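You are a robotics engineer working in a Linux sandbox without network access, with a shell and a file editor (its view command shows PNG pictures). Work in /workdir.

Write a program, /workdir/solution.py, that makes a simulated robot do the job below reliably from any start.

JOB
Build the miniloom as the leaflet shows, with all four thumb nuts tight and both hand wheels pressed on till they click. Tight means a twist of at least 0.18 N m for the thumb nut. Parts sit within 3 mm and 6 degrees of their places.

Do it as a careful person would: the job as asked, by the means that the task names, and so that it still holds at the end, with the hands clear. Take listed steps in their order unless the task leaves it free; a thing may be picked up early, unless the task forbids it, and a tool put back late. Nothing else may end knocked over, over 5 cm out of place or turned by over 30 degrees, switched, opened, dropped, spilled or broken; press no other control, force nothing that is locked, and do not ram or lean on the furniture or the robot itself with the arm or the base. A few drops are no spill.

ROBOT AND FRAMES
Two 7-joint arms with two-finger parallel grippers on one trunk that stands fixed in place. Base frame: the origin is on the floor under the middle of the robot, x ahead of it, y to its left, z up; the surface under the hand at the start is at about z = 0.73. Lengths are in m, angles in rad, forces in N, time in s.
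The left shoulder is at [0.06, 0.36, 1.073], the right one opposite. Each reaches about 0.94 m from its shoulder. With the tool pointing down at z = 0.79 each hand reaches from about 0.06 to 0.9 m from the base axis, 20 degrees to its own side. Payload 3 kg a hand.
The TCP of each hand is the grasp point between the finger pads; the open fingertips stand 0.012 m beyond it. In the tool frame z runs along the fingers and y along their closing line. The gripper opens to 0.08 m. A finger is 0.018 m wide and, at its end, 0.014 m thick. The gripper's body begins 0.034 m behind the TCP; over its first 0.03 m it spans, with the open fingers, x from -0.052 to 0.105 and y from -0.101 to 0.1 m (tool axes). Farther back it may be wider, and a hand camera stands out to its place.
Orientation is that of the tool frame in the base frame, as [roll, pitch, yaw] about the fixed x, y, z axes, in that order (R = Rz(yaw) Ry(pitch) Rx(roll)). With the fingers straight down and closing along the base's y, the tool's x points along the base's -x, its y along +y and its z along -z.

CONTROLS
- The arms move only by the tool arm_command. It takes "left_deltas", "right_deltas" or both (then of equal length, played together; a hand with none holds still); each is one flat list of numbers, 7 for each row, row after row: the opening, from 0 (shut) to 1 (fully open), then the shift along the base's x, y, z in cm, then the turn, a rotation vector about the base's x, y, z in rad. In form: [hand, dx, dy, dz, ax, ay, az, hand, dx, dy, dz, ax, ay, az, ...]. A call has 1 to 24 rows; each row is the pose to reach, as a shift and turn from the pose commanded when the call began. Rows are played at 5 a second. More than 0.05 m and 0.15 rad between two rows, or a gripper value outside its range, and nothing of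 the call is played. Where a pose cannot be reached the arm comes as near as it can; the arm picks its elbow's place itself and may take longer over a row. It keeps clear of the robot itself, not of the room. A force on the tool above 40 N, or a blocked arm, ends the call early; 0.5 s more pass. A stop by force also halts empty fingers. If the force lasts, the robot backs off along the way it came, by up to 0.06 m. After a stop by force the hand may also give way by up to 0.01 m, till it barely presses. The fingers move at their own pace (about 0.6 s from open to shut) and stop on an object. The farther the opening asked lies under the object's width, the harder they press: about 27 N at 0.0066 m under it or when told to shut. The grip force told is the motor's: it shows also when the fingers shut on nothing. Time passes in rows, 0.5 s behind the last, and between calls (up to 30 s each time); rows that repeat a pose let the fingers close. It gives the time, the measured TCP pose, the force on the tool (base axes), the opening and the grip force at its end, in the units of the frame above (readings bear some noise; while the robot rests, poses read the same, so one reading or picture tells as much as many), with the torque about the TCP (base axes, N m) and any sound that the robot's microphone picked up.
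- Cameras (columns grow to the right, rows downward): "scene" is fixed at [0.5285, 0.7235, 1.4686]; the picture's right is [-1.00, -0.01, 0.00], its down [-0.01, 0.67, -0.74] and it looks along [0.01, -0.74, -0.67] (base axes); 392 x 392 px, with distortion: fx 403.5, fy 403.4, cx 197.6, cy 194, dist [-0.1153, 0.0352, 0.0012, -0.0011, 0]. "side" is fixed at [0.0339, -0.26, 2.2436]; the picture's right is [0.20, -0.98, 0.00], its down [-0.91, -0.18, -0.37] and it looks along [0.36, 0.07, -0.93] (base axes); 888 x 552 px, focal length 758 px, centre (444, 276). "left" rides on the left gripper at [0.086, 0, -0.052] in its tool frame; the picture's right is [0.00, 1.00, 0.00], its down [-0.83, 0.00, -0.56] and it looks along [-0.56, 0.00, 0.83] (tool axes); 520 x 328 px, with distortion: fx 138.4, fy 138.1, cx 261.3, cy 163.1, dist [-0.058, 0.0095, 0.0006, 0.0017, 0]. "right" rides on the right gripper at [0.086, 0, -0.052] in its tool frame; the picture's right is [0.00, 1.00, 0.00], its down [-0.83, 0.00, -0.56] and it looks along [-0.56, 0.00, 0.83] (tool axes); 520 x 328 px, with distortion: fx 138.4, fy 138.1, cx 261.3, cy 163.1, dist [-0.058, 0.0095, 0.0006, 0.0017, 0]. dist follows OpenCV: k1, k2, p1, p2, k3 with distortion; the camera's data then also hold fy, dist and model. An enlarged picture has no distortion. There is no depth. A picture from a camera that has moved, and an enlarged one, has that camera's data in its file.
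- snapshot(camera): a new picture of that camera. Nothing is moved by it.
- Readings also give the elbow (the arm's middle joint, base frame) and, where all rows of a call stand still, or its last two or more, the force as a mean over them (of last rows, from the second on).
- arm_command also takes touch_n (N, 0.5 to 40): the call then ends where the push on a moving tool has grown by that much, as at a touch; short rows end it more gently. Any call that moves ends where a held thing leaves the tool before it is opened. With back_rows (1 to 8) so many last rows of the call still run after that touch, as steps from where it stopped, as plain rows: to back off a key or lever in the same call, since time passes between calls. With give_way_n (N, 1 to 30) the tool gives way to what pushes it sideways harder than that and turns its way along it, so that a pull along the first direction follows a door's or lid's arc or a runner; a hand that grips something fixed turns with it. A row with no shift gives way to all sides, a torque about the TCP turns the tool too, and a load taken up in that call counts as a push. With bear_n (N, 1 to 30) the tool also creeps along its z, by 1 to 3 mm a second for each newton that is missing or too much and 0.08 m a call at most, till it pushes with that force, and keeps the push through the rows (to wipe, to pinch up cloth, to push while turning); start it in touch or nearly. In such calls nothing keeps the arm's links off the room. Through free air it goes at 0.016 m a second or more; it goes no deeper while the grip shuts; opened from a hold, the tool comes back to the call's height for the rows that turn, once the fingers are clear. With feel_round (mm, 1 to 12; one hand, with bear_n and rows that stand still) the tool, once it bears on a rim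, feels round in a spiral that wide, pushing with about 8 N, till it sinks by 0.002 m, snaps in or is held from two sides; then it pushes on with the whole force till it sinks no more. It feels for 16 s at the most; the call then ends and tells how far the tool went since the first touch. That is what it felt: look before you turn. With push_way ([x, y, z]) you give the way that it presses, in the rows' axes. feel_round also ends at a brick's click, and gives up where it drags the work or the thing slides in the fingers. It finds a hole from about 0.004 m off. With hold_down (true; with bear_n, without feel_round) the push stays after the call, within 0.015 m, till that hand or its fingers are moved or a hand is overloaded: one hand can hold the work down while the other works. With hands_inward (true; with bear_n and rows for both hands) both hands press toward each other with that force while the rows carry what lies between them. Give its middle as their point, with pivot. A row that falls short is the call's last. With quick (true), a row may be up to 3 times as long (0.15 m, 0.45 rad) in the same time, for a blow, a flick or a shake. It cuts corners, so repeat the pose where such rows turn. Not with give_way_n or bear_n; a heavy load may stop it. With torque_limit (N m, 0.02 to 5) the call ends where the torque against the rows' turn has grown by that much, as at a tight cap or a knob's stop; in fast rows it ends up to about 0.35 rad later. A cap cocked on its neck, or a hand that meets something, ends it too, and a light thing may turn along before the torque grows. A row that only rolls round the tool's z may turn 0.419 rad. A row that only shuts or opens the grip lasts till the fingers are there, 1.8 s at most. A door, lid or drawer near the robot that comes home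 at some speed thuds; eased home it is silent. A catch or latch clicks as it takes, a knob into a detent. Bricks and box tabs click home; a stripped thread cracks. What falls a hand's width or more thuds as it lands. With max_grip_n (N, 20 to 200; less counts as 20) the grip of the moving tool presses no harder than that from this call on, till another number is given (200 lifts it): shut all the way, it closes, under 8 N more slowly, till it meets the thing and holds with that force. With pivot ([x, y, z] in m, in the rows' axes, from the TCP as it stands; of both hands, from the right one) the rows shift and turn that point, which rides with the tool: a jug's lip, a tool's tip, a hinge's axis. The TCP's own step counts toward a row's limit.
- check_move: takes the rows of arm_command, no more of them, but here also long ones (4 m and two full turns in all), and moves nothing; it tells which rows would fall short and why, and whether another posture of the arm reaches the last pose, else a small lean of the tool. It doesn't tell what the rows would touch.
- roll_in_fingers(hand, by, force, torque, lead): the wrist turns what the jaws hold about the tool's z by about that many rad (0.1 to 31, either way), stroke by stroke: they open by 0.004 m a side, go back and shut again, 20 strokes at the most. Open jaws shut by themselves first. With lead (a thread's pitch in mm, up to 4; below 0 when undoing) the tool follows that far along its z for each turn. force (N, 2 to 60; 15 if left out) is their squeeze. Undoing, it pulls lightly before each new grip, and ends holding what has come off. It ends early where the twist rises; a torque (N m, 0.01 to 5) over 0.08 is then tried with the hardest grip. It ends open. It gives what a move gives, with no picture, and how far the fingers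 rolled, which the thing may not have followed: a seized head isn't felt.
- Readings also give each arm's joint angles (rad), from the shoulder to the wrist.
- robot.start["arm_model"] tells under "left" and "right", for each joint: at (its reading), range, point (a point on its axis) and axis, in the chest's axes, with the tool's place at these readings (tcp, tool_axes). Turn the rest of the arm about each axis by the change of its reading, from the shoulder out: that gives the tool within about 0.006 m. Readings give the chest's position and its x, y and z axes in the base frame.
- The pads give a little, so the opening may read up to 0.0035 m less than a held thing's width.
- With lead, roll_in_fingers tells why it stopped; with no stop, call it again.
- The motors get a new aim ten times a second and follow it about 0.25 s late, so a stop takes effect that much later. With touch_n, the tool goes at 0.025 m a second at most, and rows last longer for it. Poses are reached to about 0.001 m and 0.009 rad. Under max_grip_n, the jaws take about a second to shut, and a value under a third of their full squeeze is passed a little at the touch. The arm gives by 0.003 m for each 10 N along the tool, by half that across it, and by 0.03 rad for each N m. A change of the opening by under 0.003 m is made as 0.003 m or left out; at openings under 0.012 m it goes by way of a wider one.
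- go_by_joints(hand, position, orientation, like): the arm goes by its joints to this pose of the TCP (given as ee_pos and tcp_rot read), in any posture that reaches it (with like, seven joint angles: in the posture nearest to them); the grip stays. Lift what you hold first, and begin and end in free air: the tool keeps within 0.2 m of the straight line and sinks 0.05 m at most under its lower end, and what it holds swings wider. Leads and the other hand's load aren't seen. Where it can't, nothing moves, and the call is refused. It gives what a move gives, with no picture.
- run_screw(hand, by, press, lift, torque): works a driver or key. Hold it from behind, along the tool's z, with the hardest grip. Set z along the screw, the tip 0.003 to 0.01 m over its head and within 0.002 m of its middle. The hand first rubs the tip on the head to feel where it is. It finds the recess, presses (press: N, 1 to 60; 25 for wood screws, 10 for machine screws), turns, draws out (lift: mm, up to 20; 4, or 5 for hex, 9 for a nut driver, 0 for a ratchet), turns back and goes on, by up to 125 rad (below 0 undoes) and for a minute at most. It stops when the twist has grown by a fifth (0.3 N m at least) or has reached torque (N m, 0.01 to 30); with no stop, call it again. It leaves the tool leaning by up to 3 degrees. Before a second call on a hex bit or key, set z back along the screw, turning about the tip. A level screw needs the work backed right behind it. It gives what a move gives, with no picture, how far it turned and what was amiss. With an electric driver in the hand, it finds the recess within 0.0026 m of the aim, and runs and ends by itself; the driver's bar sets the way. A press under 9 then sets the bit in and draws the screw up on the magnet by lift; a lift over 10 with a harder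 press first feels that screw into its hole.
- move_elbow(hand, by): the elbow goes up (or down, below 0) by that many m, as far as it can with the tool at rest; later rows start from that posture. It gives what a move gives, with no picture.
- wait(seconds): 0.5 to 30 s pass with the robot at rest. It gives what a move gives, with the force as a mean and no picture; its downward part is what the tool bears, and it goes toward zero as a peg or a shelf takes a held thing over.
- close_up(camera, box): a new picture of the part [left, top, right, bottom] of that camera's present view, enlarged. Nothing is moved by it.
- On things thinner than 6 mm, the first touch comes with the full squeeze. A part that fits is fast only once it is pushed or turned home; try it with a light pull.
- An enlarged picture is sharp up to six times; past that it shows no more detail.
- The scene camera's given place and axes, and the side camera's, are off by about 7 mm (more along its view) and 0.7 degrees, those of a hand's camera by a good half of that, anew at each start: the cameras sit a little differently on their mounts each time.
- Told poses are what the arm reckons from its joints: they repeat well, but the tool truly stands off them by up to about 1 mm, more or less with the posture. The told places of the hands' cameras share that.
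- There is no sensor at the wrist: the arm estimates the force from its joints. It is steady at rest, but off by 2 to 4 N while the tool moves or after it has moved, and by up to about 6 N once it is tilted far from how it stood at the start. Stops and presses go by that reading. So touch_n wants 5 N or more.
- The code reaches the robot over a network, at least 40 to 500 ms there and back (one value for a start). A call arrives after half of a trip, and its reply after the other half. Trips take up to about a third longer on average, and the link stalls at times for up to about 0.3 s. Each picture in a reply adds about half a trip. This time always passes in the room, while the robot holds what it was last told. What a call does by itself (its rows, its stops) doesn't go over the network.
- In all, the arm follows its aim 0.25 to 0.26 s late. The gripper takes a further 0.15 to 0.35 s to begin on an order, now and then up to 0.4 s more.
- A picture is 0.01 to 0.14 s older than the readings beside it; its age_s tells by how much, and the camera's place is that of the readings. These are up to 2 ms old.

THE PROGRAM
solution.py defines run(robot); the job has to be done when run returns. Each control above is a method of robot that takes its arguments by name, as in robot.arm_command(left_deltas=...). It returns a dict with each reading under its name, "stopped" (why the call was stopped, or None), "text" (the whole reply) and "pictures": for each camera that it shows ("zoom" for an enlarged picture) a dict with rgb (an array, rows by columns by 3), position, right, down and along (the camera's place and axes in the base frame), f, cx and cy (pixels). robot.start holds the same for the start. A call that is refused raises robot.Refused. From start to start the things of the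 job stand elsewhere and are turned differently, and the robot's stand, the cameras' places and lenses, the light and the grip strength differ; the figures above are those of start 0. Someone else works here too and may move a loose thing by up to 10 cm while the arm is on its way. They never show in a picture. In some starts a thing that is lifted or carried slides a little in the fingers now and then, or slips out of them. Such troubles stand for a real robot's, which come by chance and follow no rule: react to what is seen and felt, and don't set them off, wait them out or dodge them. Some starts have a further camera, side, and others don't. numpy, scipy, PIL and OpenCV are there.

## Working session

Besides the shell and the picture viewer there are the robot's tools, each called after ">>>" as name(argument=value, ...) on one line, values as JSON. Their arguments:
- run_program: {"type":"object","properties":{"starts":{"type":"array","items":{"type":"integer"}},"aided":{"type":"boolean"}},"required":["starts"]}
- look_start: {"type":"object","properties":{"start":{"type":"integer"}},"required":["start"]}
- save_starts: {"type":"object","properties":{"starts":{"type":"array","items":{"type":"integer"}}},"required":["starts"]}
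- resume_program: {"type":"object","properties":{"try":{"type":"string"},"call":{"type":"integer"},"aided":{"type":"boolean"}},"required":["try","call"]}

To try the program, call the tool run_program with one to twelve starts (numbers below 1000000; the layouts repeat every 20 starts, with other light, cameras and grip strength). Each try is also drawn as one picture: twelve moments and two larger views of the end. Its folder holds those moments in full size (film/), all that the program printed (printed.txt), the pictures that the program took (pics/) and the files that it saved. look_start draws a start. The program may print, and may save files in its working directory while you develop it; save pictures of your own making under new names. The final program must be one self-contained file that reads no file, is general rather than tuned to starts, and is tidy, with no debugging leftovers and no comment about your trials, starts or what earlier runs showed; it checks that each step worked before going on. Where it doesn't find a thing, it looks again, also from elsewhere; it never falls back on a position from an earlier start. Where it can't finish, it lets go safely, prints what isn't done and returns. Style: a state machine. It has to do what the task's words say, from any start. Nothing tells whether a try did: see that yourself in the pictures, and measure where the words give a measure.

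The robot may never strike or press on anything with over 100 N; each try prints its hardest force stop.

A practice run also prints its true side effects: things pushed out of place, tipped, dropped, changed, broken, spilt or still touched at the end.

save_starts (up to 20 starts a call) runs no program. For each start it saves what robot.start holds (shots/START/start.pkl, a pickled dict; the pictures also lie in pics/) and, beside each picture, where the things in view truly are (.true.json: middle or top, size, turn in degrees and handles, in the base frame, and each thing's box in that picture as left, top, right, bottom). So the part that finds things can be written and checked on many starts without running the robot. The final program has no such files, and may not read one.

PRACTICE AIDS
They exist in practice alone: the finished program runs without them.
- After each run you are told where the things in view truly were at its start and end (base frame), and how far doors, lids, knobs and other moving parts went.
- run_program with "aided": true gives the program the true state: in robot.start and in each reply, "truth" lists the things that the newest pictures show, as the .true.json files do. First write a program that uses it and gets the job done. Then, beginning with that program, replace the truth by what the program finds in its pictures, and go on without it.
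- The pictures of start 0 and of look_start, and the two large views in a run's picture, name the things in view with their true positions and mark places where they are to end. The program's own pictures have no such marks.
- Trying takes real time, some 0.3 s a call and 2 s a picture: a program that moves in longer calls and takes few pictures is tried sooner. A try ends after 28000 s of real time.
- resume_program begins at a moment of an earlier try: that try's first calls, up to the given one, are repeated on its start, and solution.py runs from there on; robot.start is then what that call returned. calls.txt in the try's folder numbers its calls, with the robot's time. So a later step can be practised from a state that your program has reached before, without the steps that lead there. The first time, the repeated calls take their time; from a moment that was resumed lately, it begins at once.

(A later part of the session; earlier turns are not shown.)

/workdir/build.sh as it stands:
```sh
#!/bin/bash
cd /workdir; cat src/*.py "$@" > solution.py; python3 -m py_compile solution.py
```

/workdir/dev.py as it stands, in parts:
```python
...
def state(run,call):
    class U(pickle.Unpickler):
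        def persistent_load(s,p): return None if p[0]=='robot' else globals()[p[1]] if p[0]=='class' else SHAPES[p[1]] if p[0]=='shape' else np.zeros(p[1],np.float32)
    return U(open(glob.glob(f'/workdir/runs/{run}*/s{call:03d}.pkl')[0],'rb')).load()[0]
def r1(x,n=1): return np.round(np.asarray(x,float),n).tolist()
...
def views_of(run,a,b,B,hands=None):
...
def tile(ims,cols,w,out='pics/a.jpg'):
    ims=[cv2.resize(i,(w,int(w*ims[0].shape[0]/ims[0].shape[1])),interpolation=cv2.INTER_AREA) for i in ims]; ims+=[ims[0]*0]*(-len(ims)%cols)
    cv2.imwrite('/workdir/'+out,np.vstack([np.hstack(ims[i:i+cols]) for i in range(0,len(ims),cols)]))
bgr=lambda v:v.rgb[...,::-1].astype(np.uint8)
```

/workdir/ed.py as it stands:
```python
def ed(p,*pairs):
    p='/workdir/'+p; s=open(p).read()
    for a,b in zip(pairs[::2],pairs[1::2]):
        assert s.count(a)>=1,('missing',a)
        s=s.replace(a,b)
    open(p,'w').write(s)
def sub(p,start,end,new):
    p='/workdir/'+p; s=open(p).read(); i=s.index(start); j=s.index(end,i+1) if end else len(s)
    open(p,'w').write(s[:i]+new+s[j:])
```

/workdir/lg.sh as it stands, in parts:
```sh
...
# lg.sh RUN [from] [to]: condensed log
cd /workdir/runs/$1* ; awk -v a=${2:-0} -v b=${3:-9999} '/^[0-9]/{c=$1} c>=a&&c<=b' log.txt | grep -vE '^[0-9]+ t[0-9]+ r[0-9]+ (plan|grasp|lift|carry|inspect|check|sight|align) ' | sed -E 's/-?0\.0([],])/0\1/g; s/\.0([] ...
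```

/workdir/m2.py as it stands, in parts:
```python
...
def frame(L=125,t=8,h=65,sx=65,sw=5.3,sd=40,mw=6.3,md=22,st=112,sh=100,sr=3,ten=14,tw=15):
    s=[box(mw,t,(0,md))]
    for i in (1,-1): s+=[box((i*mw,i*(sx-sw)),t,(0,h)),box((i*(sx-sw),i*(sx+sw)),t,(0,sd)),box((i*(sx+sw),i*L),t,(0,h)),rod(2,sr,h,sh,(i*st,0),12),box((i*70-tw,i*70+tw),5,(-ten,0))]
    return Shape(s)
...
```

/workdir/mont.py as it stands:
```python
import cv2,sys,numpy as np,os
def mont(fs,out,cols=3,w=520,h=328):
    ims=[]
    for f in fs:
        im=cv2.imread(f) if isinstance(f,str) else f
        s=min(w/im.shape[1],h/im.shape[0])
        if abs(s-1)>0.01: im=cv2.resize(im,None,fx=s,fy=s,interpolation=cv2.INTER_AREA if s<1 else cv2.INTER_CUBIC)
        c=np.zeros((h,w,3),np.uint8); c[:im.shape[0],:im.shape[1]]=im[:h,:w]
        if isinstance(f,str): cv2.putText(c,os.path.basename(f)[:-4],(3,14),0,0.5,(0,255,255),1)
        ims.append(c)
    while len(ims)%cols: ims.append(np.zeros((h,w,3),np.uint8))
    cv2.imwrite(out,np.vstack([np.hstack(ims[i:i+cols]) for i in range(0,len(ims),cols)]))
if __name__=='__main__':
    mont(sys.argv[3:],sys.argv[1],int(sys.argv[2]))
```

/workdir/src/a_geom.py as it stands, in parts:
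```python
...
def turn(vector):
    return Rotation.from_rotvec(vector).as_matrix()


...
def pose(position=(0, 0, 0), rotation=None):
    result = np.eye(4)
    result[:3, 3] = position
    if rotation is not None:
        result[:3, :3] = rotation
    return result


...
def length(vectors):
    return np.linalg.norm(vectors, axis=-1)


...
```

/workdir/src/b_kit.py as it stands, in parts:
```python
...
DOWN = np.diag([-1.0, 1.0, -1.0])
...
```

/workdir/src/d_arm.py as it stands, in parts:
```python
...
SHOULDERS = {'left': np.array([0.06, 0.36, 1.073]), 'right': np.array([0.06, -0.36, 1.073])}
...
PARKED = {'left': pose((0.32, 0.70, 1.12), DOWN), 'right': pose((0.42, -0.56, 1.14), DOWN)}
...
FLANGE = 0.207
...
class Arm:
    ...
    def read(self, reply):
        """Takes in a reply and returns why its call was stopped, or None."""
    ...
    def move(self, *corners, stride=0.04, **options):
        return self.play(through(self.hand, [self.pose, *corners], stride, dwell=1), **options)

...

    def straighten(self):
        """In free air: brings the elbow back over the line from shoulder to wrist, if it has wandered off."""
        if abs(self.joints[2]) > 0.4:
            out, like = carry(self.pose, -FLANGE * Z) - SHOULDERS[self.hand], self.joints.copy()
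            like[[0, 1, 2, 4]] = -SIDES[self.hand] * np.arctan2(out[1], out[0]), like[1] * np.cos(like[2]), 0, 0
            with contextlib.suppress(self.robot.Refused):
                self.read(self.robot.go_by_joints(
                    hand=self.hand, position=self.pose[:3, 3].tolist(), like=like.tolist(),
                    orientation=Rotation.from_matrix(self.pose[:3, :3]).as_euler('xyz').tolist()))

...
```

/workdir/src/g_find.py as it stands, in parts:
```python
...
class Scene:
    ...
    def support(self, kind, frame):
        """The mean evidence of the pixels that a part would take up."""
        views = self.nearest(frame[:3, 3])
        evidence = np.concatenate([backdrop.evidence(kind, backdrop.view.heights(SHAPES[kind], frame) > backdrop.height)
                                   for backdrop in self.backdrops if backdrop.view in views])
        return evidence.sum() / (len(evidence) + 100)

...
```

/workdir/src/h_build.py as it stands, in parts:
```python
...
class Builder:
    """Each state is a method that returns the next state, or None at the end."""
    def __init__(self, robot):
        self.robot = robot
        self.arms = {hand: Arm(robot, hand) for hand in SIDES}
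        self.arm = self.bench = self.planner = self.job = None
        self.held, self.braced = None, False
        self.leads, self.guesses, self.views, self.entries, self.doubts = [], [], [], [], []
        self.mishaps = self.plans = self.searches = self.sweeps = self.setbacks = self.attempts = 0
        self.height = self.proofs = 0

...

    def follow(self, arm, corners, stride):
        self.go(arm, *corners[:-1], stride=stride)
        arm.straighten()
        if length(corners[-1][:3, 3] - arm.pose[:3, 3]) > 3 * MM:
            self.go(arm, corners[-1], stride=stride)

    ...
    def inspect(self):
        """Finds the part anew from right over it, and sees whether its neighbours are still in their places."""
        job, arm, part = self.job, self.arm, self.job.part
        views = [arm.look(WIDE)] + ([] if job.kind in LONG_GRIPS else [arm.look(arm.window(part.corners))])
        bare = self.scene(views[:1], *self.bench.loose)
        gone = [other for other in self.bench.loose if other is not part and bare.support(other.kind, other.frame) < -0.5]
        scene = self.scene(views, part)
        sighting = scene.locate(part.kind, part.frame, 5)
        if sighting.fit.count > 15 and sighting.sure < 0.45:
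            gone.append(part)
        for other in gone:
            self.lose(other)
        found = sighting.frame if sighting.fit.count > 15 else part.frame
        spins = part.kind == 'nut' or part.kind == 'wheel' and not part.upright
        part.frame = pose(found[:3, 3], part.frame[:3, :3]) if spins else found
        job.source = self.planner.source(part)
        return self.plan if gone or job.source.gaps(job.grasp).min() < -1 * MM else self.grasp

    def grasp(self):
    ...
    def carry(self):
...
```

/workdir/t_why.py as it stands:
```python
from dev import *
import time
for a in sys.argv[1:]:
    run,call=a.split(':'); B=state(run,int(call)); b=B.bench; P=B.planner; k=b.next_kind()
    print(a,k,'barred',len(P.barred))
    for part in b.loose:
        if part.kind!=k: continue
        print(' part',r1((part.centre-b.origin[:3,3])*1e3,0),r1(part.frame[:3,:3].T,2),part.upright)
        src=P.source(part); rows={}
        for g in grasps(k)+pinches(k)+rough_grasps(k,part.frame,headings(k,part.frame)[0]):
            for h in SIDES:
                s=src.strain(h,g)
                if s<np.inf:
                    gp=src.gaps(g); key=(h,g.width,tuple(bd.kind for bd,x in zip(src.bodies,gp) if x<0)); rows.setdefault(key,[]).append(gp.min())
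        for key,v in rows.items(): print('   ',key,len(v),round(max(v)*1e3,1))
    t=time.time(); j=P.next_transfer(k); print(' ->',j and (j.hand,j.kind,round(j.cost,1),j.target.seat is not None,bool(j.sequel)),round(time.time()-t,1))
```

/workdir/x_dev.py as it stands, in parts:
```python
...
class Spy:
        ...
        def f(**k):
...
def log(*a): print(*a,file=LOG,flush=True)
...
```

```bash
cd /workdir && cat > /tmp/e2.py <<'E'
def run(robot):
    B=Builder(robot); L,R=B.arms['left'],B.arms['right']
    def W(p,roll,lean=30): return pose(p,turn(Y*np.radians(roll))@turn(X*np.radians(lean))@turn(Z*-np.pi/2)@DOWN@turn(Z*np.pi))
    def show(t):
        r=robot.wait(seconds=.5); R.read(r); print(t,np.round(R.joints,1),np.round(r['right_elbow'],2))
    def st():
        out, like = carry(R.pose, -FLANGE * Z) - SHOULDERS['right'], R.joints.copy()
        like[[0, 1, 2, 4]] = np.arctan2(out[1], out[0]), like[1] * np.cos(like[2]), 0, 0
        try: R.read(robot.go_by_joints(hand='right', position=R.pose[:3, 3].tolist(), like=like.tolist(),orientation=Rotation.from_matrix(R.pose[:3, :3]).as_euler('xyz').tolist())); show('  joints')
        except robot.Refused as e: print('  refused',str(e)[:200])
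    def el():
        try: r=robot.move_elbow(hand='right',by=.4); print('  ',r['text'].split('\n')[0][:150],r['stopped']); show('  elbow')
        except robot.Refused as e: print('  refused',str(e)[:200])
    L.move(PARKED['left']); R.move(PARKED['right']); show('park')
    for fix in (st,el):
        R.move(W((.45,.26,.97),20)); show('nearer'); fix()
        R.move(W((.25,.434,.92),20)); show('above'); fix()
        R.move(W((.25,.434,.95),20),W((.34,-.085,.95),20),stride=.03); show('seat'); fix()
        if R.joints[2]>.9: el()
        R.move(W((.45,-.2,.97),20,37)); show('nearer'); fix()
        R.move(W((.25,-.335,.92),20,37)); show('above'); fix()
        R.move(W((.25,-.335,.95),20,37),W((.47,-.085,.95),20,37),stride=.03); show('seat'); fix()
        R.move(PARKED['right']); show('park'); st()
E
./build.sh /tmp/e2.py
```

```text
(no output)
```

>>> run_program(starts=[43], aided=true)

```text
start 43: the program ran to its end; ended at 101 s after 59 calls; force stops 0; side effects: none; picture: runs/028_start43/film.png
truly, at the start (base frame, m): side frame middle [0.43, 0.245, 0.79], turned -90.0 degrees; keeper strip middle [0.423, 0.294, 0.735], turned -88.0 degrees; cross rail middle [0.42, 0.349, 0.736], turned 2.0 degrees; loom beam middle [0.524, 0.418, 0.743], turned -87.0 degrees; heddle block middle [0.229, 0.077, 0.76], turned -54.0 degrees; side frame middle [0.43, -0.115, 0.79], turned -90.0 degrees; keeper strip middle [0.389, -0.168, 0.735], turned -91.0 degrees; cross rail middle [0.383, -0.217, 0.736], turned -7.0 degrees; loom beam middle [0.524, -0.287, 0.743], turned -90.0 degrees; heddle block middle [0.245, -0.237, 0.76], turned -139.0 degrees; stretcher middle [0.43, 0.468, 0.747], turned 0.0 degrees; small heddle middle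 [0.43, -0.338, 0.773], turned 0.0 degrees; thumb nut middle [0.226, 0.2, 0.736], turned 171.0 degrees; thumb nut middle [0.26, 0.314, 0.736], turned 122.0 degrees; hand wheel middle [0.25, 0.44, 0.761], turned 90.0 degrees; thumb nut middle [0.326, -0.284, 0.736], turned 105.0 degrees
truly, at the end (base frame, m): side frame middle [0.43, 0.245, 0.79], turned -90.0 degrees; keeper strip middle [0.423, 0.294, 0.735], turned -88.0 degrees; cross rail middle [0.42, 0.349, 0.736], turned 2.0 degrees; loom beam middle [0.524, 0.418, 0.743], turned -87.0 degrees; heddle block middle [0.229, 0.077, 0.76], turned -54.0 degrees; side frame middle [0.43, -0.115, 0.79], turned -90.0 degrees; keeper strip middle [0.389, -0.168, 0.735], turned -91.0 degrees; cross rail middle [0.383, -0.217, 0.736], turned -7.0 degrees; loom beam middle [0.524, -0.287, 0.743], turned -90.0 degrees; heddle block middle [0.245, -0.237, 0.76], turned -139.0 degrees; stretcher middle [0.43, 0.468, 0.747], turned 0.0 degrees; small heddle middle [0.43, -0.338, 0.773], turned 0.0 degrees; thumb nut middle [0.226, 0.2, 0.736], turned 171.0 degrees; thumb nut middle [0.26, 0.314, 0.736], turned 122.0 degrees; hand wheel middle [0.25, 0.44, 0.761], turned 90.0 degrees; thumb nut middle [0.326, -0.284, 0.736], turned 105.0 degrees
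park [-0.2 -0.5 -0.3  2.4 -0.1  1.3 -0.4] [-0.02 -0.37  1.39]
nearer [ 0.7  0.6  0.3  1.6  0.6  0.8 -0.9] [ 0.24 -0.19  1.29]
  joints [ 0.5  0.6  0.5  1.6  0.5  0.8 -0.9] [ 0.25 -0.2   1.29]
above [ 1.   0.9  0.4  1.3  0.3  0.6 -0.5] [ 0.19 -0.1   1.21]
  joints [ 1.   0.9  0.4  1.3  0.4  0.6 -0.5] [ 0.19 -0.09  1.21]
seat [ 0.2 -0.2  0.4  2.7  1.   0.9 -1.6] [ 0.05 -0.33  1.4 ]
  joints [ 1.  -0.3 -0.5  2.7  0.8  0.8 -1.5] [ 0.08 -0.39  1.4 ]
nearer [ 0.9 -0.1 -0.7  2.5  0.7  1.1 -1.8] [ 0.12 -0.38  1.39]
  joints [ 0.6 -0.1 -0.5  2.5  0.7  1.1 -1.8] [ 0.12 -0.37  1.39]
above [-0.9 -0.7  0.6  3.   0.8  1.4 -2.3] [ 0.   -0.22  1.36]
  joints [-0.9 -0.7  0.6  3.   0.8  1.4 -2.3] [ 0.   -0.22  1.36]
seat [-0.7  0.2  1.1  2.4  0.8  0.9 -1.6] [ 0.18 -0.36  1.38]
  joints [-0.3  0.1  0.7  2.4  0.9  0.9 -1.7] [ 0.17 -0.34  1.38]
park [-0.9 -0.5  0.4  2.4  0.2  1.3 -0.7] [ 0.03 -0.28  1.39]
  joints [-0.5 -0.5  0.   2.4  0.   1.2 -0.5] [ 0.   -0.32  1.39]
nearer [ 0.4  0.7  0.6  1.6  0.3  0.7 -0.8] [ 0.27 -0.22  1.28]
   time_s: 62.2 None
  elbow [ 0.5  0.6  0.5  1.6  0.5  0.8 -0.9] [ 0.25 -0.2   1.29]
above [ 1.   0.9  0.4  1.3  0.3  0.6 -0.5] [ 0.19 -0.1   1.21]
   time_s: 67.7 None
  elbow [ 1.2  0.9  0.2  1.3  0.6  0.6 -0.6] [ 0.16 -0.08  1.22]
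seat [ 0.6 -0.2 -0.   2.7  0.9  0.8 -1.6] [ 0.07 -0.36  1.4 ]
   time_s: 75.5 None
  elbow [ 0.6 -0.2 -0.   2.7  0.9  0.8 -1.6] [ 0.07 -0.36  1.4 ]
nearer [ 0.4 -0.1 -0.3  2.5  0.8  1.1 -1.8] [ 0.12 -0.36  1.39]
   time_s: 80.3 None
  elbow [ 0.4 -0.1 -0.3  2.5  0.8  1.1 -1.8] [ 0.12 -0.36  1.39]
above [-0.8 -0.6  0.6  3.   0.8  1.4 -2.3] [ 0.   -0.23  1.37]
   time_s: 86.0 None
  elbow [-0.8 -0.6  0.6  3.   0.8  1.4 -2.3] [ 0.   -0.23  1.37]
seat [-0.7  0.2  1.1  2.4  0.8  0.9 -1.6] [ 0.18 -0.36  1.38]
   time_s: 92.8 None
  elbow [-0.7  0.2  1.1  2.4  0.8  0.9 -1.6] [ 0.18 -0.36  1.38]
park [-1.4 -0.6  0.7  2.3  0.4  1.3 -0.9] [ 0.08 -0.22  1.37]
  joints [-0.7 -0.5  0.2  2.4  0.1  1.2 -0.6] [ 0.02 -0.3   1.39]
```

```bash
cd /workdir && python - <<'E'
from ed import *
ed('src/d_arm.py','''    def straighten(self):
        """In free air: brings the elbow back over the line from shoulder to wrist, if it has wandered off."""
''','''    def raise_elbow(self):
        """Brings the elbow back up if it has swung out to the side."""
        if abs(np.sin(self.joints[1]) * np.sin(self.joints[2])) > 0.35:
            with contextlib.suppress(self.robot.Refused):
                self.read(self.robot.move_elbow(hand=self.hand, by=0.4))

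    def straighten(self):
        """In free air: untwists the shoulder and the upper arm."""
        self.raise_elbow()
''')
ed('src/h_build.py','''    def follow(self, arm, corners, stride):
''','''    def follow(self, arm, corners, stride):
        arm.raise_elbow()
''',
'''        gone = [other for other in self.bench.loose if other is not part and bare.support(other.kind, other.frame) < -0.5]
''','''        gone = [other for other in self.bench.loose if other is not part and bare.support(other.kind, other.frame) < -0.5
                and all(length(other.centre - place) > 0.01 for place in self.doubted)]
        self.doubted += [other.centre for other in gone]
''',
'''        self.leads, self.guesses, self.views, self.entries, self.doubts = [], [], [], [], []
''','''        self.leads, self.guesses, self.doubted, self.views, self.entries, self.flaws = [], [], [], [], [], []
''','self.doubts','self.flaws')
E
for s in 49 51; do n=$(grep -n "DROP" runs/027_start$s/log.txt | head -1 | cut -d: -f1); sed -n "$((n)),$((n+30))p" runs/027_start$s/log.txt | grep -vE "plan|search|MISSING|loom"| cut -c1-200; done; ls runs/027_start51/o*frame* | head -12; grep "stop:" runs/027_start49/log.txt | cut -c1-140 | head -12
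```

```text
   DROP frame sight [-0.0, 156.0, 119.0]
90 t198 r232 recover  q [0.3, 0.4, 0.2, 2.1, -0.1, 0.6, -2.5]
   cand frame False [0.81, 0.9, 0.58] [571.0, 60.0, 741.0] [0.0, 0.87, 0.49]
101 t221 r256 approach == right frame mid -0 pitch 0 cost 5.7 from [16.0, 145.0, -9.0] to [208.0, -442.0, -9.0] ASIDE
107 t242 r268 inspect  q [0.5, 0.5, 0.2, 1.9, -0.1, 0.7, 0.7]
   locate frame [0.83, 0.87, 0.74] [-1.2, -0.2, -0.6, 0.0, -0.0, 14.0]
108 t242 r269 grasp 
   stop: stopped in row 1 (right hand): the force on the tool passed its limit at 40 N (the readings are from after the
      at [-143.8, 537.2, 0.4]
111 t250 r275 lift 
112 t252 r276 recover  q [0.5, 0.6, 0.1, 1.9, -0.1, 0.6, 0.7]
   cand frame False [0.83, 0.87, 0.72] [572.0, 65.0, 741.0] [-0.01, 0.92, 0.4]
124 t280 r303 approach == right frame mid 0 pitch -0 cost 5.7 from [16.0, 151.0, -9.0] to [208.0, -442.0, -9.0] ASIDE
130 t298 r313 inspect  q [0.5, 0.6, 0.2, 1.9, -0.2, 0.7, 0.7]
   locate frame [0.8, 0.86, 0.65] [-1.8, -0.1, -0.4, -0.0, -0.0, 13.4]
131 t298 r314 grasp 
   stop: stopped in row 1 (right hand): the force on the tool passed its limit at 70 N (the readings are from after the
      at [-140.2, 537.9, 8.2]
134 t306 r319 recover  q [0.5, 0.7, 0.2, 1.9, -0.2, 0.6, 0.7]
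   DROP frame sight [-0.0, 153.0, 119.0]
81 t152 r176 recover  q [0.3, 0.6, 0.2, 1.8, -0.2, 0.8, -2.6]
   cand frame False [0.78, 0.91, 0.42] [677.0, 64.0, 740.0] [0.0, 0.9, 0.43]
93 t173 r203 approach == right frame mid -0 pitch 0 cost 5.8 from [22.0, 149.0, -10.0] to [108.0, -492.0, -10.0] ASIDE
99 t194 r216 inspect  q [0.5, 0.8, 0.1, 1.4, -0.1, 0.9, 0.6]
   locate frame [0.8, 0.87, 0.65] [-0.8, 0.9, -0.3, 0.0, 0.0, 6.1]
100 t194 r217 grasp 
103 t201 r226 recover  q [0.5, 0.9, 0.1, 1.4, -0.1, 0.8, 0.6]
   cand frame False [0.82, 0.91, 0.56] [678.0, 65.0, 740.0] [0.0, 0.9, 0.43]
116 t228 r253 approach == right frame mid -0 pitch 0 cost 5.8 from [23.0, 150.0, -10.0] to [108.0, -492.0, -10.0] ASIDE
122 t244 r263 inspect  q [0.5, 0.8, 0.1, 1.4, -0.1, 0.9, 0.6]
   locate frame [0.78, 0.84, 0.64] [-1.0, 0.8, -0.4, 0.0, 0.0, 6.9]
123 t244 r264 grasp 
   stop: stopped in row 2 (right hand): the force on the tool passed its limit at 53 N (the readings are from after the
      at [-82.0, 638.8, 7.7]
126 t251 r270 recover  q [0.5, 0.9, 0.1, 1.4, -0.1, 0.8, 0.6]
   cand frame False [0.8, 0.91, 0.51] [679.0, 65.0, 739.0] [0.0, 0.91, 0.42]
runs/027_start51/o052_frame.jpg
runs/027_start51/o067_frame.jpg
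runs/027_start51/o074_frame.jpg
runs/027_start51/o093_found_frame.jpg
runs/027_start51/o100_frame.jpg
runs/027_start51/o116_found_frame.jpg
runs/027_start51/o123_frame.jpg
runs/027_start51/o139_found_frame.jpg
runs/027_start51/o145_frame.jpg
runs/027_start51/o161_found_frame.jpg
runs/027_start51/o168_frame.jpg
runs/027_start51/o184_found_frame.jpg
   stop: stopped in row 6 (right hand): the force on the tool changed by as much as was asked; the commanded pose now l
   stop: stopped in row 3 (right hand): it sank and bears again, or is held from two sides; the commanded pose is now t
   stop: stopped in row 9 (right hand): the force on the tool changed by as much as was asked; the commanded pose now l
   stop: stopped in row 1 (right hand): the force on the tool passed its limit at 40 N (the readings are from after the
   stop: stopped in row 1 (right hand): the force on the tool passed its limit at 70 N (the readings are from after the
   stop: stopped in row 2 (right hand): the force on the tool passed its limit at 55 N (the readings are from after the
   stop: stopped in row 1 (right hand): the force on the tool passed its limit at 62 N (the readings are from after the
   stop: stopped in row 2 (right hand): the force on the tool passed its limit at 63 N (the readings are from after the
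   stop: stopped in row 1 (right hand): the force on the tool passed its limit at 56 N (the readings are from after the
   stop: stopped in row 1 (right hand): the force on the tool passed its limit at 57 N (the readings are from after the
   stop: stopped in row 1 (right hand): the force on the tool passed its limit at 88 N (the readings are from after the
   stop: stopped in row 1 (right hand): the force on the tool passed its limit at 59 N (the readings are from after the
```

```bash
cd /workdir && python - <<'E'
from dev import *
B=state('027_start51',100); j=B.job; print(j.grasp.width, r1(j.grasp.tool[:3,3]*1e3), r1((j.part.frame@j.grasp.tool)[:3,3]*1e3), r1(j.part.frame[:3,:3].T,2)); print(state('027_start51',103).arm.width)
tile([cv2.imread('runs/027_start51/o093_found_frame.jpg')],1,1400)
E
```

```text
21 [0.0, 13.6, 61.3] [677.1, 15.6, 778.1] [[1.0, 0.01, 0.0], [-0.01, 0.43, 0.9], [0.01, -0.9, 0.43]]
0.0
```

View /workdir/pics/a.jpg

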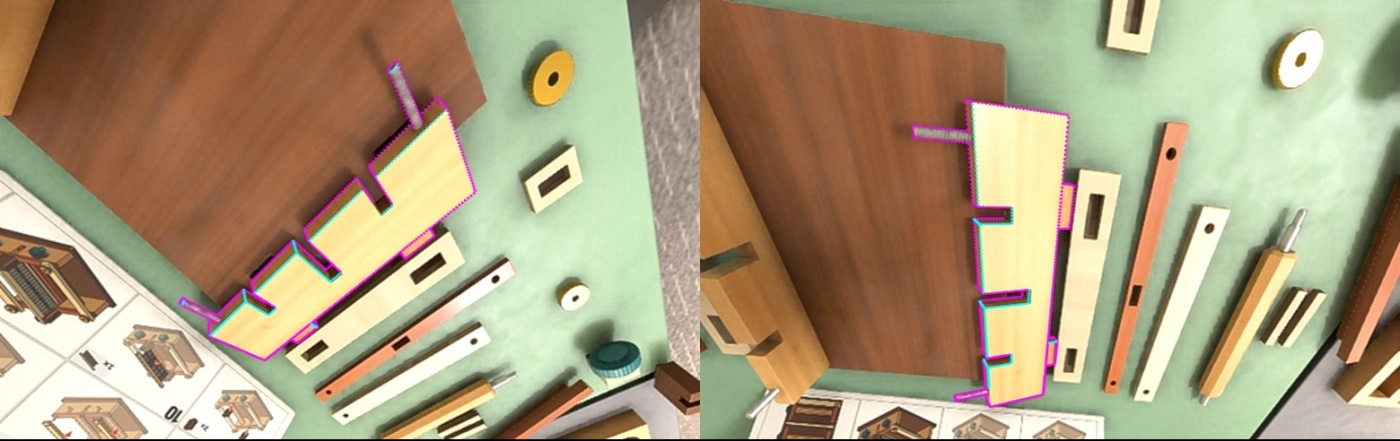

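```bash
cd /workdir && f(){ n=$(grep -n "$2" runs/027_start$1/log.txt | head -1 | cut -d: -f1); sed -n "$((n+$3)),$((n+$4))p" runs/027_start$1/log.txt | grep -vE " plan | search |MISSING|loom| grasp $| lift $| carry $|inspect"| sed -E 's/\.0([],])/\1/g; s/, / /g' | cut -c1-150; }; f 50 "DROP nut" 0 50; echo; n=$(grep -n "approach == .* block" runs/027_start50/log.txt | cut -c1-150); echo "$n"; cat > f.sh <<'E'
#!/bin/bash
# f.sh RUN PATTERN FROM TO [nth]: log lines round a match
L=$(ls -d /workdir/runs/$1*)/log.txt; n=$(grep -n "$2" $L | sed -n "${5:-1}p" | cut -d: -f1); sed -n "$((n+$3)),$((n+$4))p" $L | grep -vE " plan | search |MISSING \[\]| grasp $| lift $| carry $|inspect| check $"| sed -E 's/\.0([],])/\1/g; s/, / /g; s/the force on the tool changed by as much.*/touch/; s/ r[0-9]+ / /' | cut -c1-${W:-150}
E
chmod +x f.sh
```

```text
   DROP nut align [-114 -87 132]
466 t914 r1484 recover  q [0.3 0.1 0.2 2.6 -0 0.5 -1]
   cand nut False [0.78 0.85 0.64] [444 -94 841] [0.02 -0.09 1]
479 t935 r1504 approach == left nut mid 0 pitch 0 cost 1.2 from [-14 443 -14] to [-114 -89 95] 
   locate nut [0.88 0.88 0.97] [0.2 -0.1 0.1 -0 -0 6.2]
488 t956 r1520 recover  q [-0.3 0.5 0.1 2.4 -0.3 0.2 -1.2]
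   cand nut False [0.91 0.98 0.7] [490 377 736] [-0.04 0.23 0.97]
498 t973 r1537 approach == left nut mid 0 pitch 0 cost 1.2 from [-66 412 -14] to [-114 -89 95] 
   locate nut [0.94 0.93 0.97] [-0.1 -0.2 0.1 -0 0 15.1]
507 t990 r1550 sight short -88.7 err [48.1 500.8 0 -1.6 -3 916.1] F [-0.9 1.4 -1.2] w 25.2
   held [0.98 0.95] 56 [-0.2 0.4 -0.3 -0.2 -2 -0]
511 t998 r1561 align short 36.1 err [0.8 -1.2 0 3.2 -0.2 -4.4] F [0.1 1.2 1.3] w 25.2
   held [0.99 0.97] 56 [0 0.2 -0.6 -0.1 -2.7 0]
513 t1000 r1565 insert short 17.9 err [-0.6 0.6 0 -8.4 -2.7 -5.7] F [0.9 1.5 2.3] w 25.2 q [0.7 0.5 0.2 2 -0.1 0.7 -0.6]
   stop: stopped in row 8 (left hand): the force on the tool changed by as much as was asked; the commanded pose now li
      at [-0.3 -0.7 6.5]
515 t1004 r1573 screw short 6.5 err [-0.3 -0.7 0 -1.4 -1.7 3.3] F [0.5 1.3 2.9] w 25.2 h 6.5 proofs 0 roll -0.2 gf 31.1
   heard: heard: thud thud
518 t1009 r1597 regrip short 6.6 err [-0.9 0.6 0 5.7 7.7 -2628.7] F [1 0.6 0.4] w 37.2 h 6.1 proofs 0 roll 2.2 gf 0.1
521 t1014 r1601 screw short 6.6 err [1 -0.4 0 -3 -9.9 1931.5] F [-0.3 1.2 -0.2] w 37.2 h 5.7 proofs 0 roll -2.0 gf 0.0
524 t1020 r1620 regrip short 6.0 err [0.7 -0.9 0 -6.6 7.9 -2459.7] F [-1.9 2.2 -0.1] w 37.0 h 5.0 proofs 0 roll 2.0 gf 0.2
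526 t1024 r1622 screw short 4.6 err [0.1 0.2 0 -1 -15.5 1948.5] F [-0.5 0.9 0.6] w 37.0 h 5.0 proofs 0 roll -2.0 gf 0.0
529 t1031 r1643 regrip short 4.2 err [0 0.5 0 -11.9 7.4 -2459.7] F [0.5 1.4 0.9] w 37.2 h 4.3 proofs 0 roll 2.0 gf 0.1
532 t1035 r1646 screw short 5.4 err [1 0.3 0 2.2 -10.6 1936.5] F [-0.7 0.1 -0.3] w 37.2 h 4.4 proofs 0 roll -2.0 gf 0.0
535 t1042 r1667 regrip short 4.1 err [-0.8 0.5 0 -2.2 8.1 -2457.7] F [-0.3 0.8 1] w 37.2 h 3.7 proofs 0 roll 2.0 gf 0.0
537 t1046 r1670 screw short 4.3 err [1.3 -1.1 0 2.6 -12.3 1945.5] F [0.5 3.5 0.1] w 37.2 h 3.7 proofs 0 roll -2.0 gf 0.1
540 t1053 r1693 regrip short 3.1 err [0.6 -0.9 0 -4.7 7.2 -2464.7] F [-0.4 1.4 -0.2] w 37.0 h 3.0 proofs 0 roll 2.0 gf 0.0
543 t1057 r1696 screw short 2.4 err [0.1 -0.1 0 -5.4 -2.6 1927.5] F [1.3 1.7 1.4] w 37.0 h 2.9 proofs 0 roll -2.0 gf 0.0
546 t1064 r1719 regrip short 2.3 err [-0.3 -0.1 0 -2.9 2.3 -2468.7] F [0.5 1.7 2.1] w 37.0 h 2.2 proofs 0 roll 2.0 gf 0.0
548 t1068 r1721 screw short 2.4 err [0.5 -0.4 0 -1.7 -12.2 1929.5] F [-0.8 1.3 1.3] w 37.0 h 2.2 proofs 0 roll -2.0 gf 0.1
551 t1074 r1745 regrip short 1.8 err [0.4 -0.3 0 -11.6 14.5 -2468.6] F [-1.1 1.6 -0.6] w 36.8 h 1.5 proofs 0 roll 2.0 gf 0.0
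554 t1078 r1748 screw short 1.4 err [0.7 0.5 0 0.2 -9.3 1924.5] F [0.6 0.7 0.9] w 36.8 h 1.6 proofs 0 roll -2.0 gf 0.0
558 t1091 r1800 regrip short 0.9 err [0.3 0.9 0 1.3 6.6 -2516.7] F [0.5 0.2 0] w 37.2 h 1.0 proofs 0 roll 2.0 gf 0.2
560 t1095 r1802 screw short 1.3 err [-0.4 -0.8 0 1.5 -11.6 1914.5] F [1.7 2.7 1.6] w 37.2 h 1.0 proofs 0 roll -2.0 gf 0.0

420:626 t1227 r2065 approach == left block mid -3 pitch 18 cost 6.6 from [68.0, -134.0, 89.0] to [-110.0, 54.0, 332.0] HANDOVER
468:721 t1488 r2336 approach == left block mid 16 pitch -72 cost 8.2 from [-151.0, 488.0, 36.0] to [-103.0, 55.0, 301.0] HANDOVER
793:1277 t2986 r5199 approach == left block mid 0 pitch 0 cost 0.6 from [74.0, 136.0, 150.0] to [-6.0, 94.0, 76.0] 
806:1291 t3009 r5226 approach == right block mid 7 pitch -15 cost 1.9 from [171.0, -99.0, 42.0] to [-6.0, -86.0, 76.0] 
827:1316 t3076 r5291 approach == right block mid -0 pitch 0 cost 5.3 from [183.0, -106.0, 24.0] to [108.0, -272.0, -12.0] ASIDE
843:1356 t3166 r5374 approach == right block mid 36 pitch -56 cost 7.4 from [199.0, -135.0, 17.0] to [128.0, -272.0, -4.0] ASIDE
883:1411 t3316 r5511 approach == right block mid 8 pitch -90 cost 5.6 from [-16.0, -120.0, 212.0] to [-105.0, 20.0, 312.0] HANDOVER
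941:1501 t3555 r5739 approach == left block mid -7 pitch 72 cost 6.9 from [-107.0, 495.0, 26.0] to [-97.0, 51.0, 317.0] HANDOVER
967:1531 t3628 r5808 approach == left block mid 0 pitch 0 cost 1.1 from [53.0, 488.0, 27.0] to [-6.0, 94.0, 76.0] 
995:1554 t3691 r5867 approach == left block mid 0 pitch 0 cost 0.6 from [-9.0, 454.0, 57.0] to [-6.0, 94.0, 76.0] 
1007:1571 t3724 r5895 approach == left block mid 0 pitch 0 cost 1.1 from [-113.0, 158.0, 31.0] to [-6.0, 94.0, 76.0] 
1021:1587 t3755 r5923 approach == right block mid 15 pitch -30 cost 3.2 from [172.0, -82.0, 43.0] to [-5.0, -86.0, 76.0] 
1040:1616 t3832 r5996 approach == left block mid 7 pitch -15 cost 1.3 from [-188.0, 109.0, -11.0] to [-6.0, 94.0, 77.0] 
1073:1689 t4003 r6160 approach == right block mid 0 pitch -0 cost 5.9 from [189.0, -112.0, 84.0] to [-105.0, 15.0, 330.0] HANDOVER
1093:1729 t4097 r6245 approach == left block mid 0 pitch 0 cost 0.6 from [-29.0, 503.0, 97.0] to [-7.0, -86.0, 76.0] 
1104:1745 t4132 r6273 approach == left block mid 0 pitch 0 cost 1.1 from [-113.0, 173.0, 63.0] to [-7.0, -86.0, 76.0] 
1116:1761 t4166 r6302 approach == left block mid 6 pitch -54 cost 7.5 from [122.0, 11.0, 109.0] to [-101.0, 51.0, 318.0] HANDOVER
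```

```bash
cd /workdir && python t_why.py 027_start50:479 | cut -c1-140 | tail -12; sed -n '400,424p;1040,1048p' runs/027_start50/log.txt | grep -vE "plan|screw|regrip"| cut -c1-150; ls runs/027_start50/o{47,61,62,16[12]}* ; python - <<'E'
from dev import *
import glob
g=lambda p:cv2.imread(sorted(glob.glob('runs/027_start50/'+p))[0])
tile([g('o479_found_nut.jpg'),g('o626_found_block.jpg'),g('o162*_block.jpg')],1,1200)
E
```

```text
    ('right', 25, ('frame', 'rail')) 17 -0.8
    ('left', 25, ('rail',)) 12 -0.2
    ('right', 25, ('rail',)) 12 -0.2
    ('left', 25, ('frame',)) 16 -0.7
    ('right', 25, ('frame',)) 16 -0.7
    ('left', 25, ('frame', 'keeper', 'rail')) 1 -8.3
    ('right', 25, ('frame', 'keeper', 'rail')) 1 -8.3
    ('left', 25, ('frame', 'keeper')) 2 -5.4
    ('right', 25, ('frame', 'keeper')) 2 -5.4
    ('left', 25, ()) 6 2.2
    ('right', 25, ()) 6 2.2
 -> ('left', 'nut', np.float64(1.2), True, False) 1.3
601 t1177 r2011 search 
   loom [0.82, 0.78] 1693 [-5.9, 1.1, 0.1, -1.6, -0.5, -1.2]
   cand block False [0.41, 0.59, 0.36] [468.0, -143.0, 765.0] [0.97, -0.24, 0.0]
   cand block False [0.43, 0.6, 0.3] [615.0, -145.0, 768.0] [0.96, 0.24, 0.17]
   cand block False [0.69, 0.88, 0.38] [623.0, -169.0, 839.0] [0.18, -0.88, -0.44]
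   cand block False [0.71, 0.94, 0.33] [589.0, -169.0, 861.0] [-0.02, -0.88, -0.47]
   cand block False [0.41, 0.59, 0.36] [468.0, -143.0, 765.0] [0.97, -0.24, 0.0]
   cand block False [0.43, 0.6, 0.3] [615.0, -145.0, 768.0] [0.96, 0.24, 0.17]
   cand block False [0.69, 0.88, 0.38] [623.0, -169.0, 839.0] [0.18, -0.88, -0.44]
   MISSING [] 0
612 t1196 r2037 approach == right nut mid 0 pitch 0 cost 2.3 from [-112.0, -59.0, 91.0] to [102.0, -89.0, 94.0] 
615 t1211 r2046 inspect  q [0.7, 0.0, -0.1, 2.5, 0.0, 0.6, -1.0]
   locate nut [-0.02, 0.33, -0.83] [-2.8, -2.4, -0.0, -0.0, -0.0, -32.4]
617 t1211 r2048 search 
   loom [0.79, 0.69] 1902 [-6.1, 1.2, 0.5, -0.3, 0.2, -2.5]
   cand nut False [0.91, 0.93, 0.91] [402.0, -118.0, 736.0] [0.22, 0.06, 0.97]
   MISSING [] 0
626 t1227 r2065 approach == left block mid -3 pitch 18 cost 6.6 from [68.0, -134.0, 89.0] to [-110.0, 54.0, 332.0] HANDOVER
633 t1254 r2083 inspect  q [1.3, 0.9, -0.5, 1.5, -1.0, 0.8, -2.5]
   locate block [0.12, 0.3, -0.39] [-2.0, 2.0, -0.0, -0.0, 0.0, 19.8]
635 t1254 r2084 search 
1616 t3832 r5996 approach == left block mid 7 pitch -15 cost 1.3 from [-188.0, 109.0, -11.0] to [-6.0, 94.0, 77.0] 
1622 t3859 r6008 inspect  q [0.6, 0.1, 0.1, 2.8, -0.3, -0.0, 0.2]
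   locate block [0.93, 0.99, 0.74] [0.6, -0.5, -0.2, -0.0, -0.0, 29.4]
1624 t3859 r6009 grasp 
1627 t3867 r6014 lift 
1628 t3869 r6017 carry 
1628 t3869 r6017 sight short -67.9 err [-180.1, 16.3, 0.0, -1.0, 1.8, -705.4] F [0.2, -0.6, -1.0] w 16.0
   held [0.92, 0.85] 75 [-0.5, 0.4, -0.3, 0.0, 1.0, 0.2]
   loom [0.89, 0.78] 349 [-6.3, 4.4, 0.5, -1.3, 0.6, 0.3]
runs/027_start50/o1616_found_block.jpg
runs/027_start50/o1624_block.jpg
runs/027_start50/o479_found_nut.jpg
runs/027_start50/o479_loom.jpg
runs/027_start50/o612_found_block.jpg
runs/027_start50/o612_loom.jpg
runs/027_start50/o617_nut.jpg
runs/027_start50/o626_found_nut.jpg
runs/027_start50/o626_loom.jpgTraceback (most recent call last):
  File "<stdin>", line 4, in <module>
  File "<stdin>", line 3, in <lambda>
IndexError: list index out of range
```

View /workdir/pics/a.jpg

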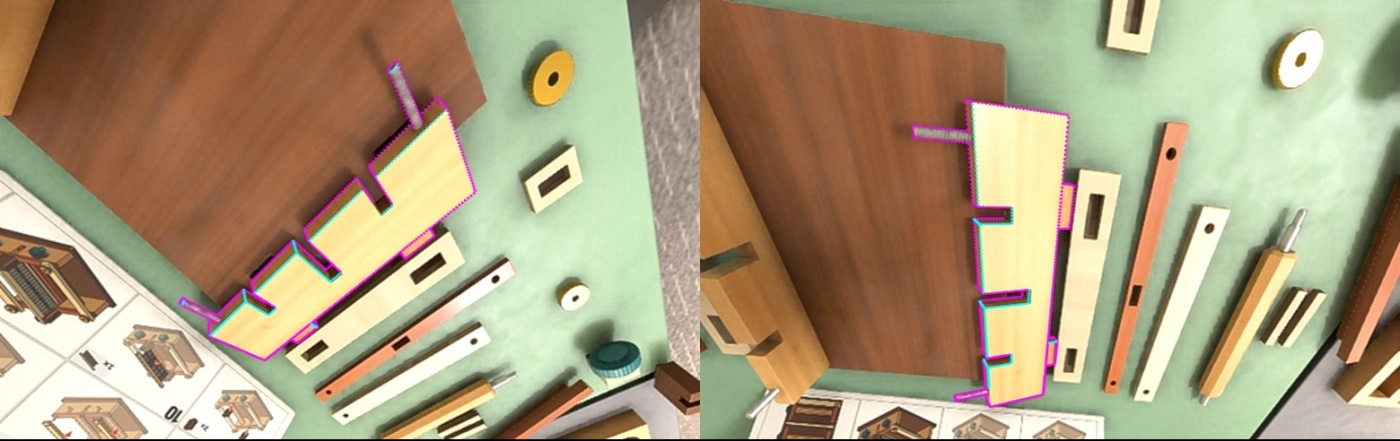

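```bash
cd /workdir && sed -n '372,400p' runs/027_start50/log.txt | grep -vE "plan|screw|regrip|loom"| cut -c1-130; grep -n -B3 "recover" runs/027_start50/log.txt | grep -A3 "locate block" | cut -c1-120; grep -n thud runs/027_start50/log.txt | tr '\n' ' '; ls runs/027_start50/o5[0-9]*; python - <<'E'
from dev import *
import glob
r='027_start50';B=state(r,479)
V=views_of(r,470,600,B); print([v.n for v in V])
tile([bgr(v) for v in V if v.n in (479,511) or v.n>560][:6],3,480)
E
```

```text
   stop: stopped in row 3 (left hand): the torque grew by the amount asked; the commanded pose is now the measured one
      at [0.0, 0.3, 0.4]
   stop: stopped in row 3 (left hand): the torque grew by the amount asked; the commanded pose is now the measured one
      at [0.1, 0.5, 1.0]
   stop: stopped in row 4 (left hand): the torque grew by the amount asked; the commanded pose is now the measured one
      at [1.0, -0.5, 0.0]
588 t1154 r1991 release short -0.5 err [1.0, -0.9, 0.0, -2.3, -1.0, 244.3] F [-2.8, 1.7, 1.1] w 36.8 h 0.3 proofs 2 roll -0.5 gf 0
590 t1158 r1994 check 
591 t1158 r1998 approach == right nut mid 0 pitch -30 cost 2.4 from [-142.0, -139.0, -14.0] to [-102.0, -262.0, -14.0] ASIDE
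599 t1177 r2009 inspect  q [0.9, 0.2, -0.5, 2.7, 1.6, 0.5, -2.5]
   locate nut [0.8, 0.96, 0.35] [0.3, -0.2, 0.2, 0.0, -0.0, -7.1]
601 t1177 r2011 search 
845-   locate block [0.48, 0.52, 0.52] [-1.8, -0.1, 0.0, -0.0, -0.0, -114.3]
846-1362 t3186 r5385 grasp 
847:1365 t3194 r5389 recover  q [0.2, 0.8, 0.1, 1.9, 0.3, -0.1, -0.4]
144:   heard: heard: thud 197:   heard: heard: thud 248:   heard: heard: thud 361:   heard: heard: thud, thud runs/027_start50/o503_nut.jpg
runs/027_start50/o511_loom.jpg
runs/027_start50/o513_loom.jpg
runs/027_start50/o591_loom.jpg
[472, 474, 476, 479, 484, 485, 492, 494, 496, 498, 502, 503, 511, 513, 520, 531, 542, 553, 566, 578, 591, 600]
```

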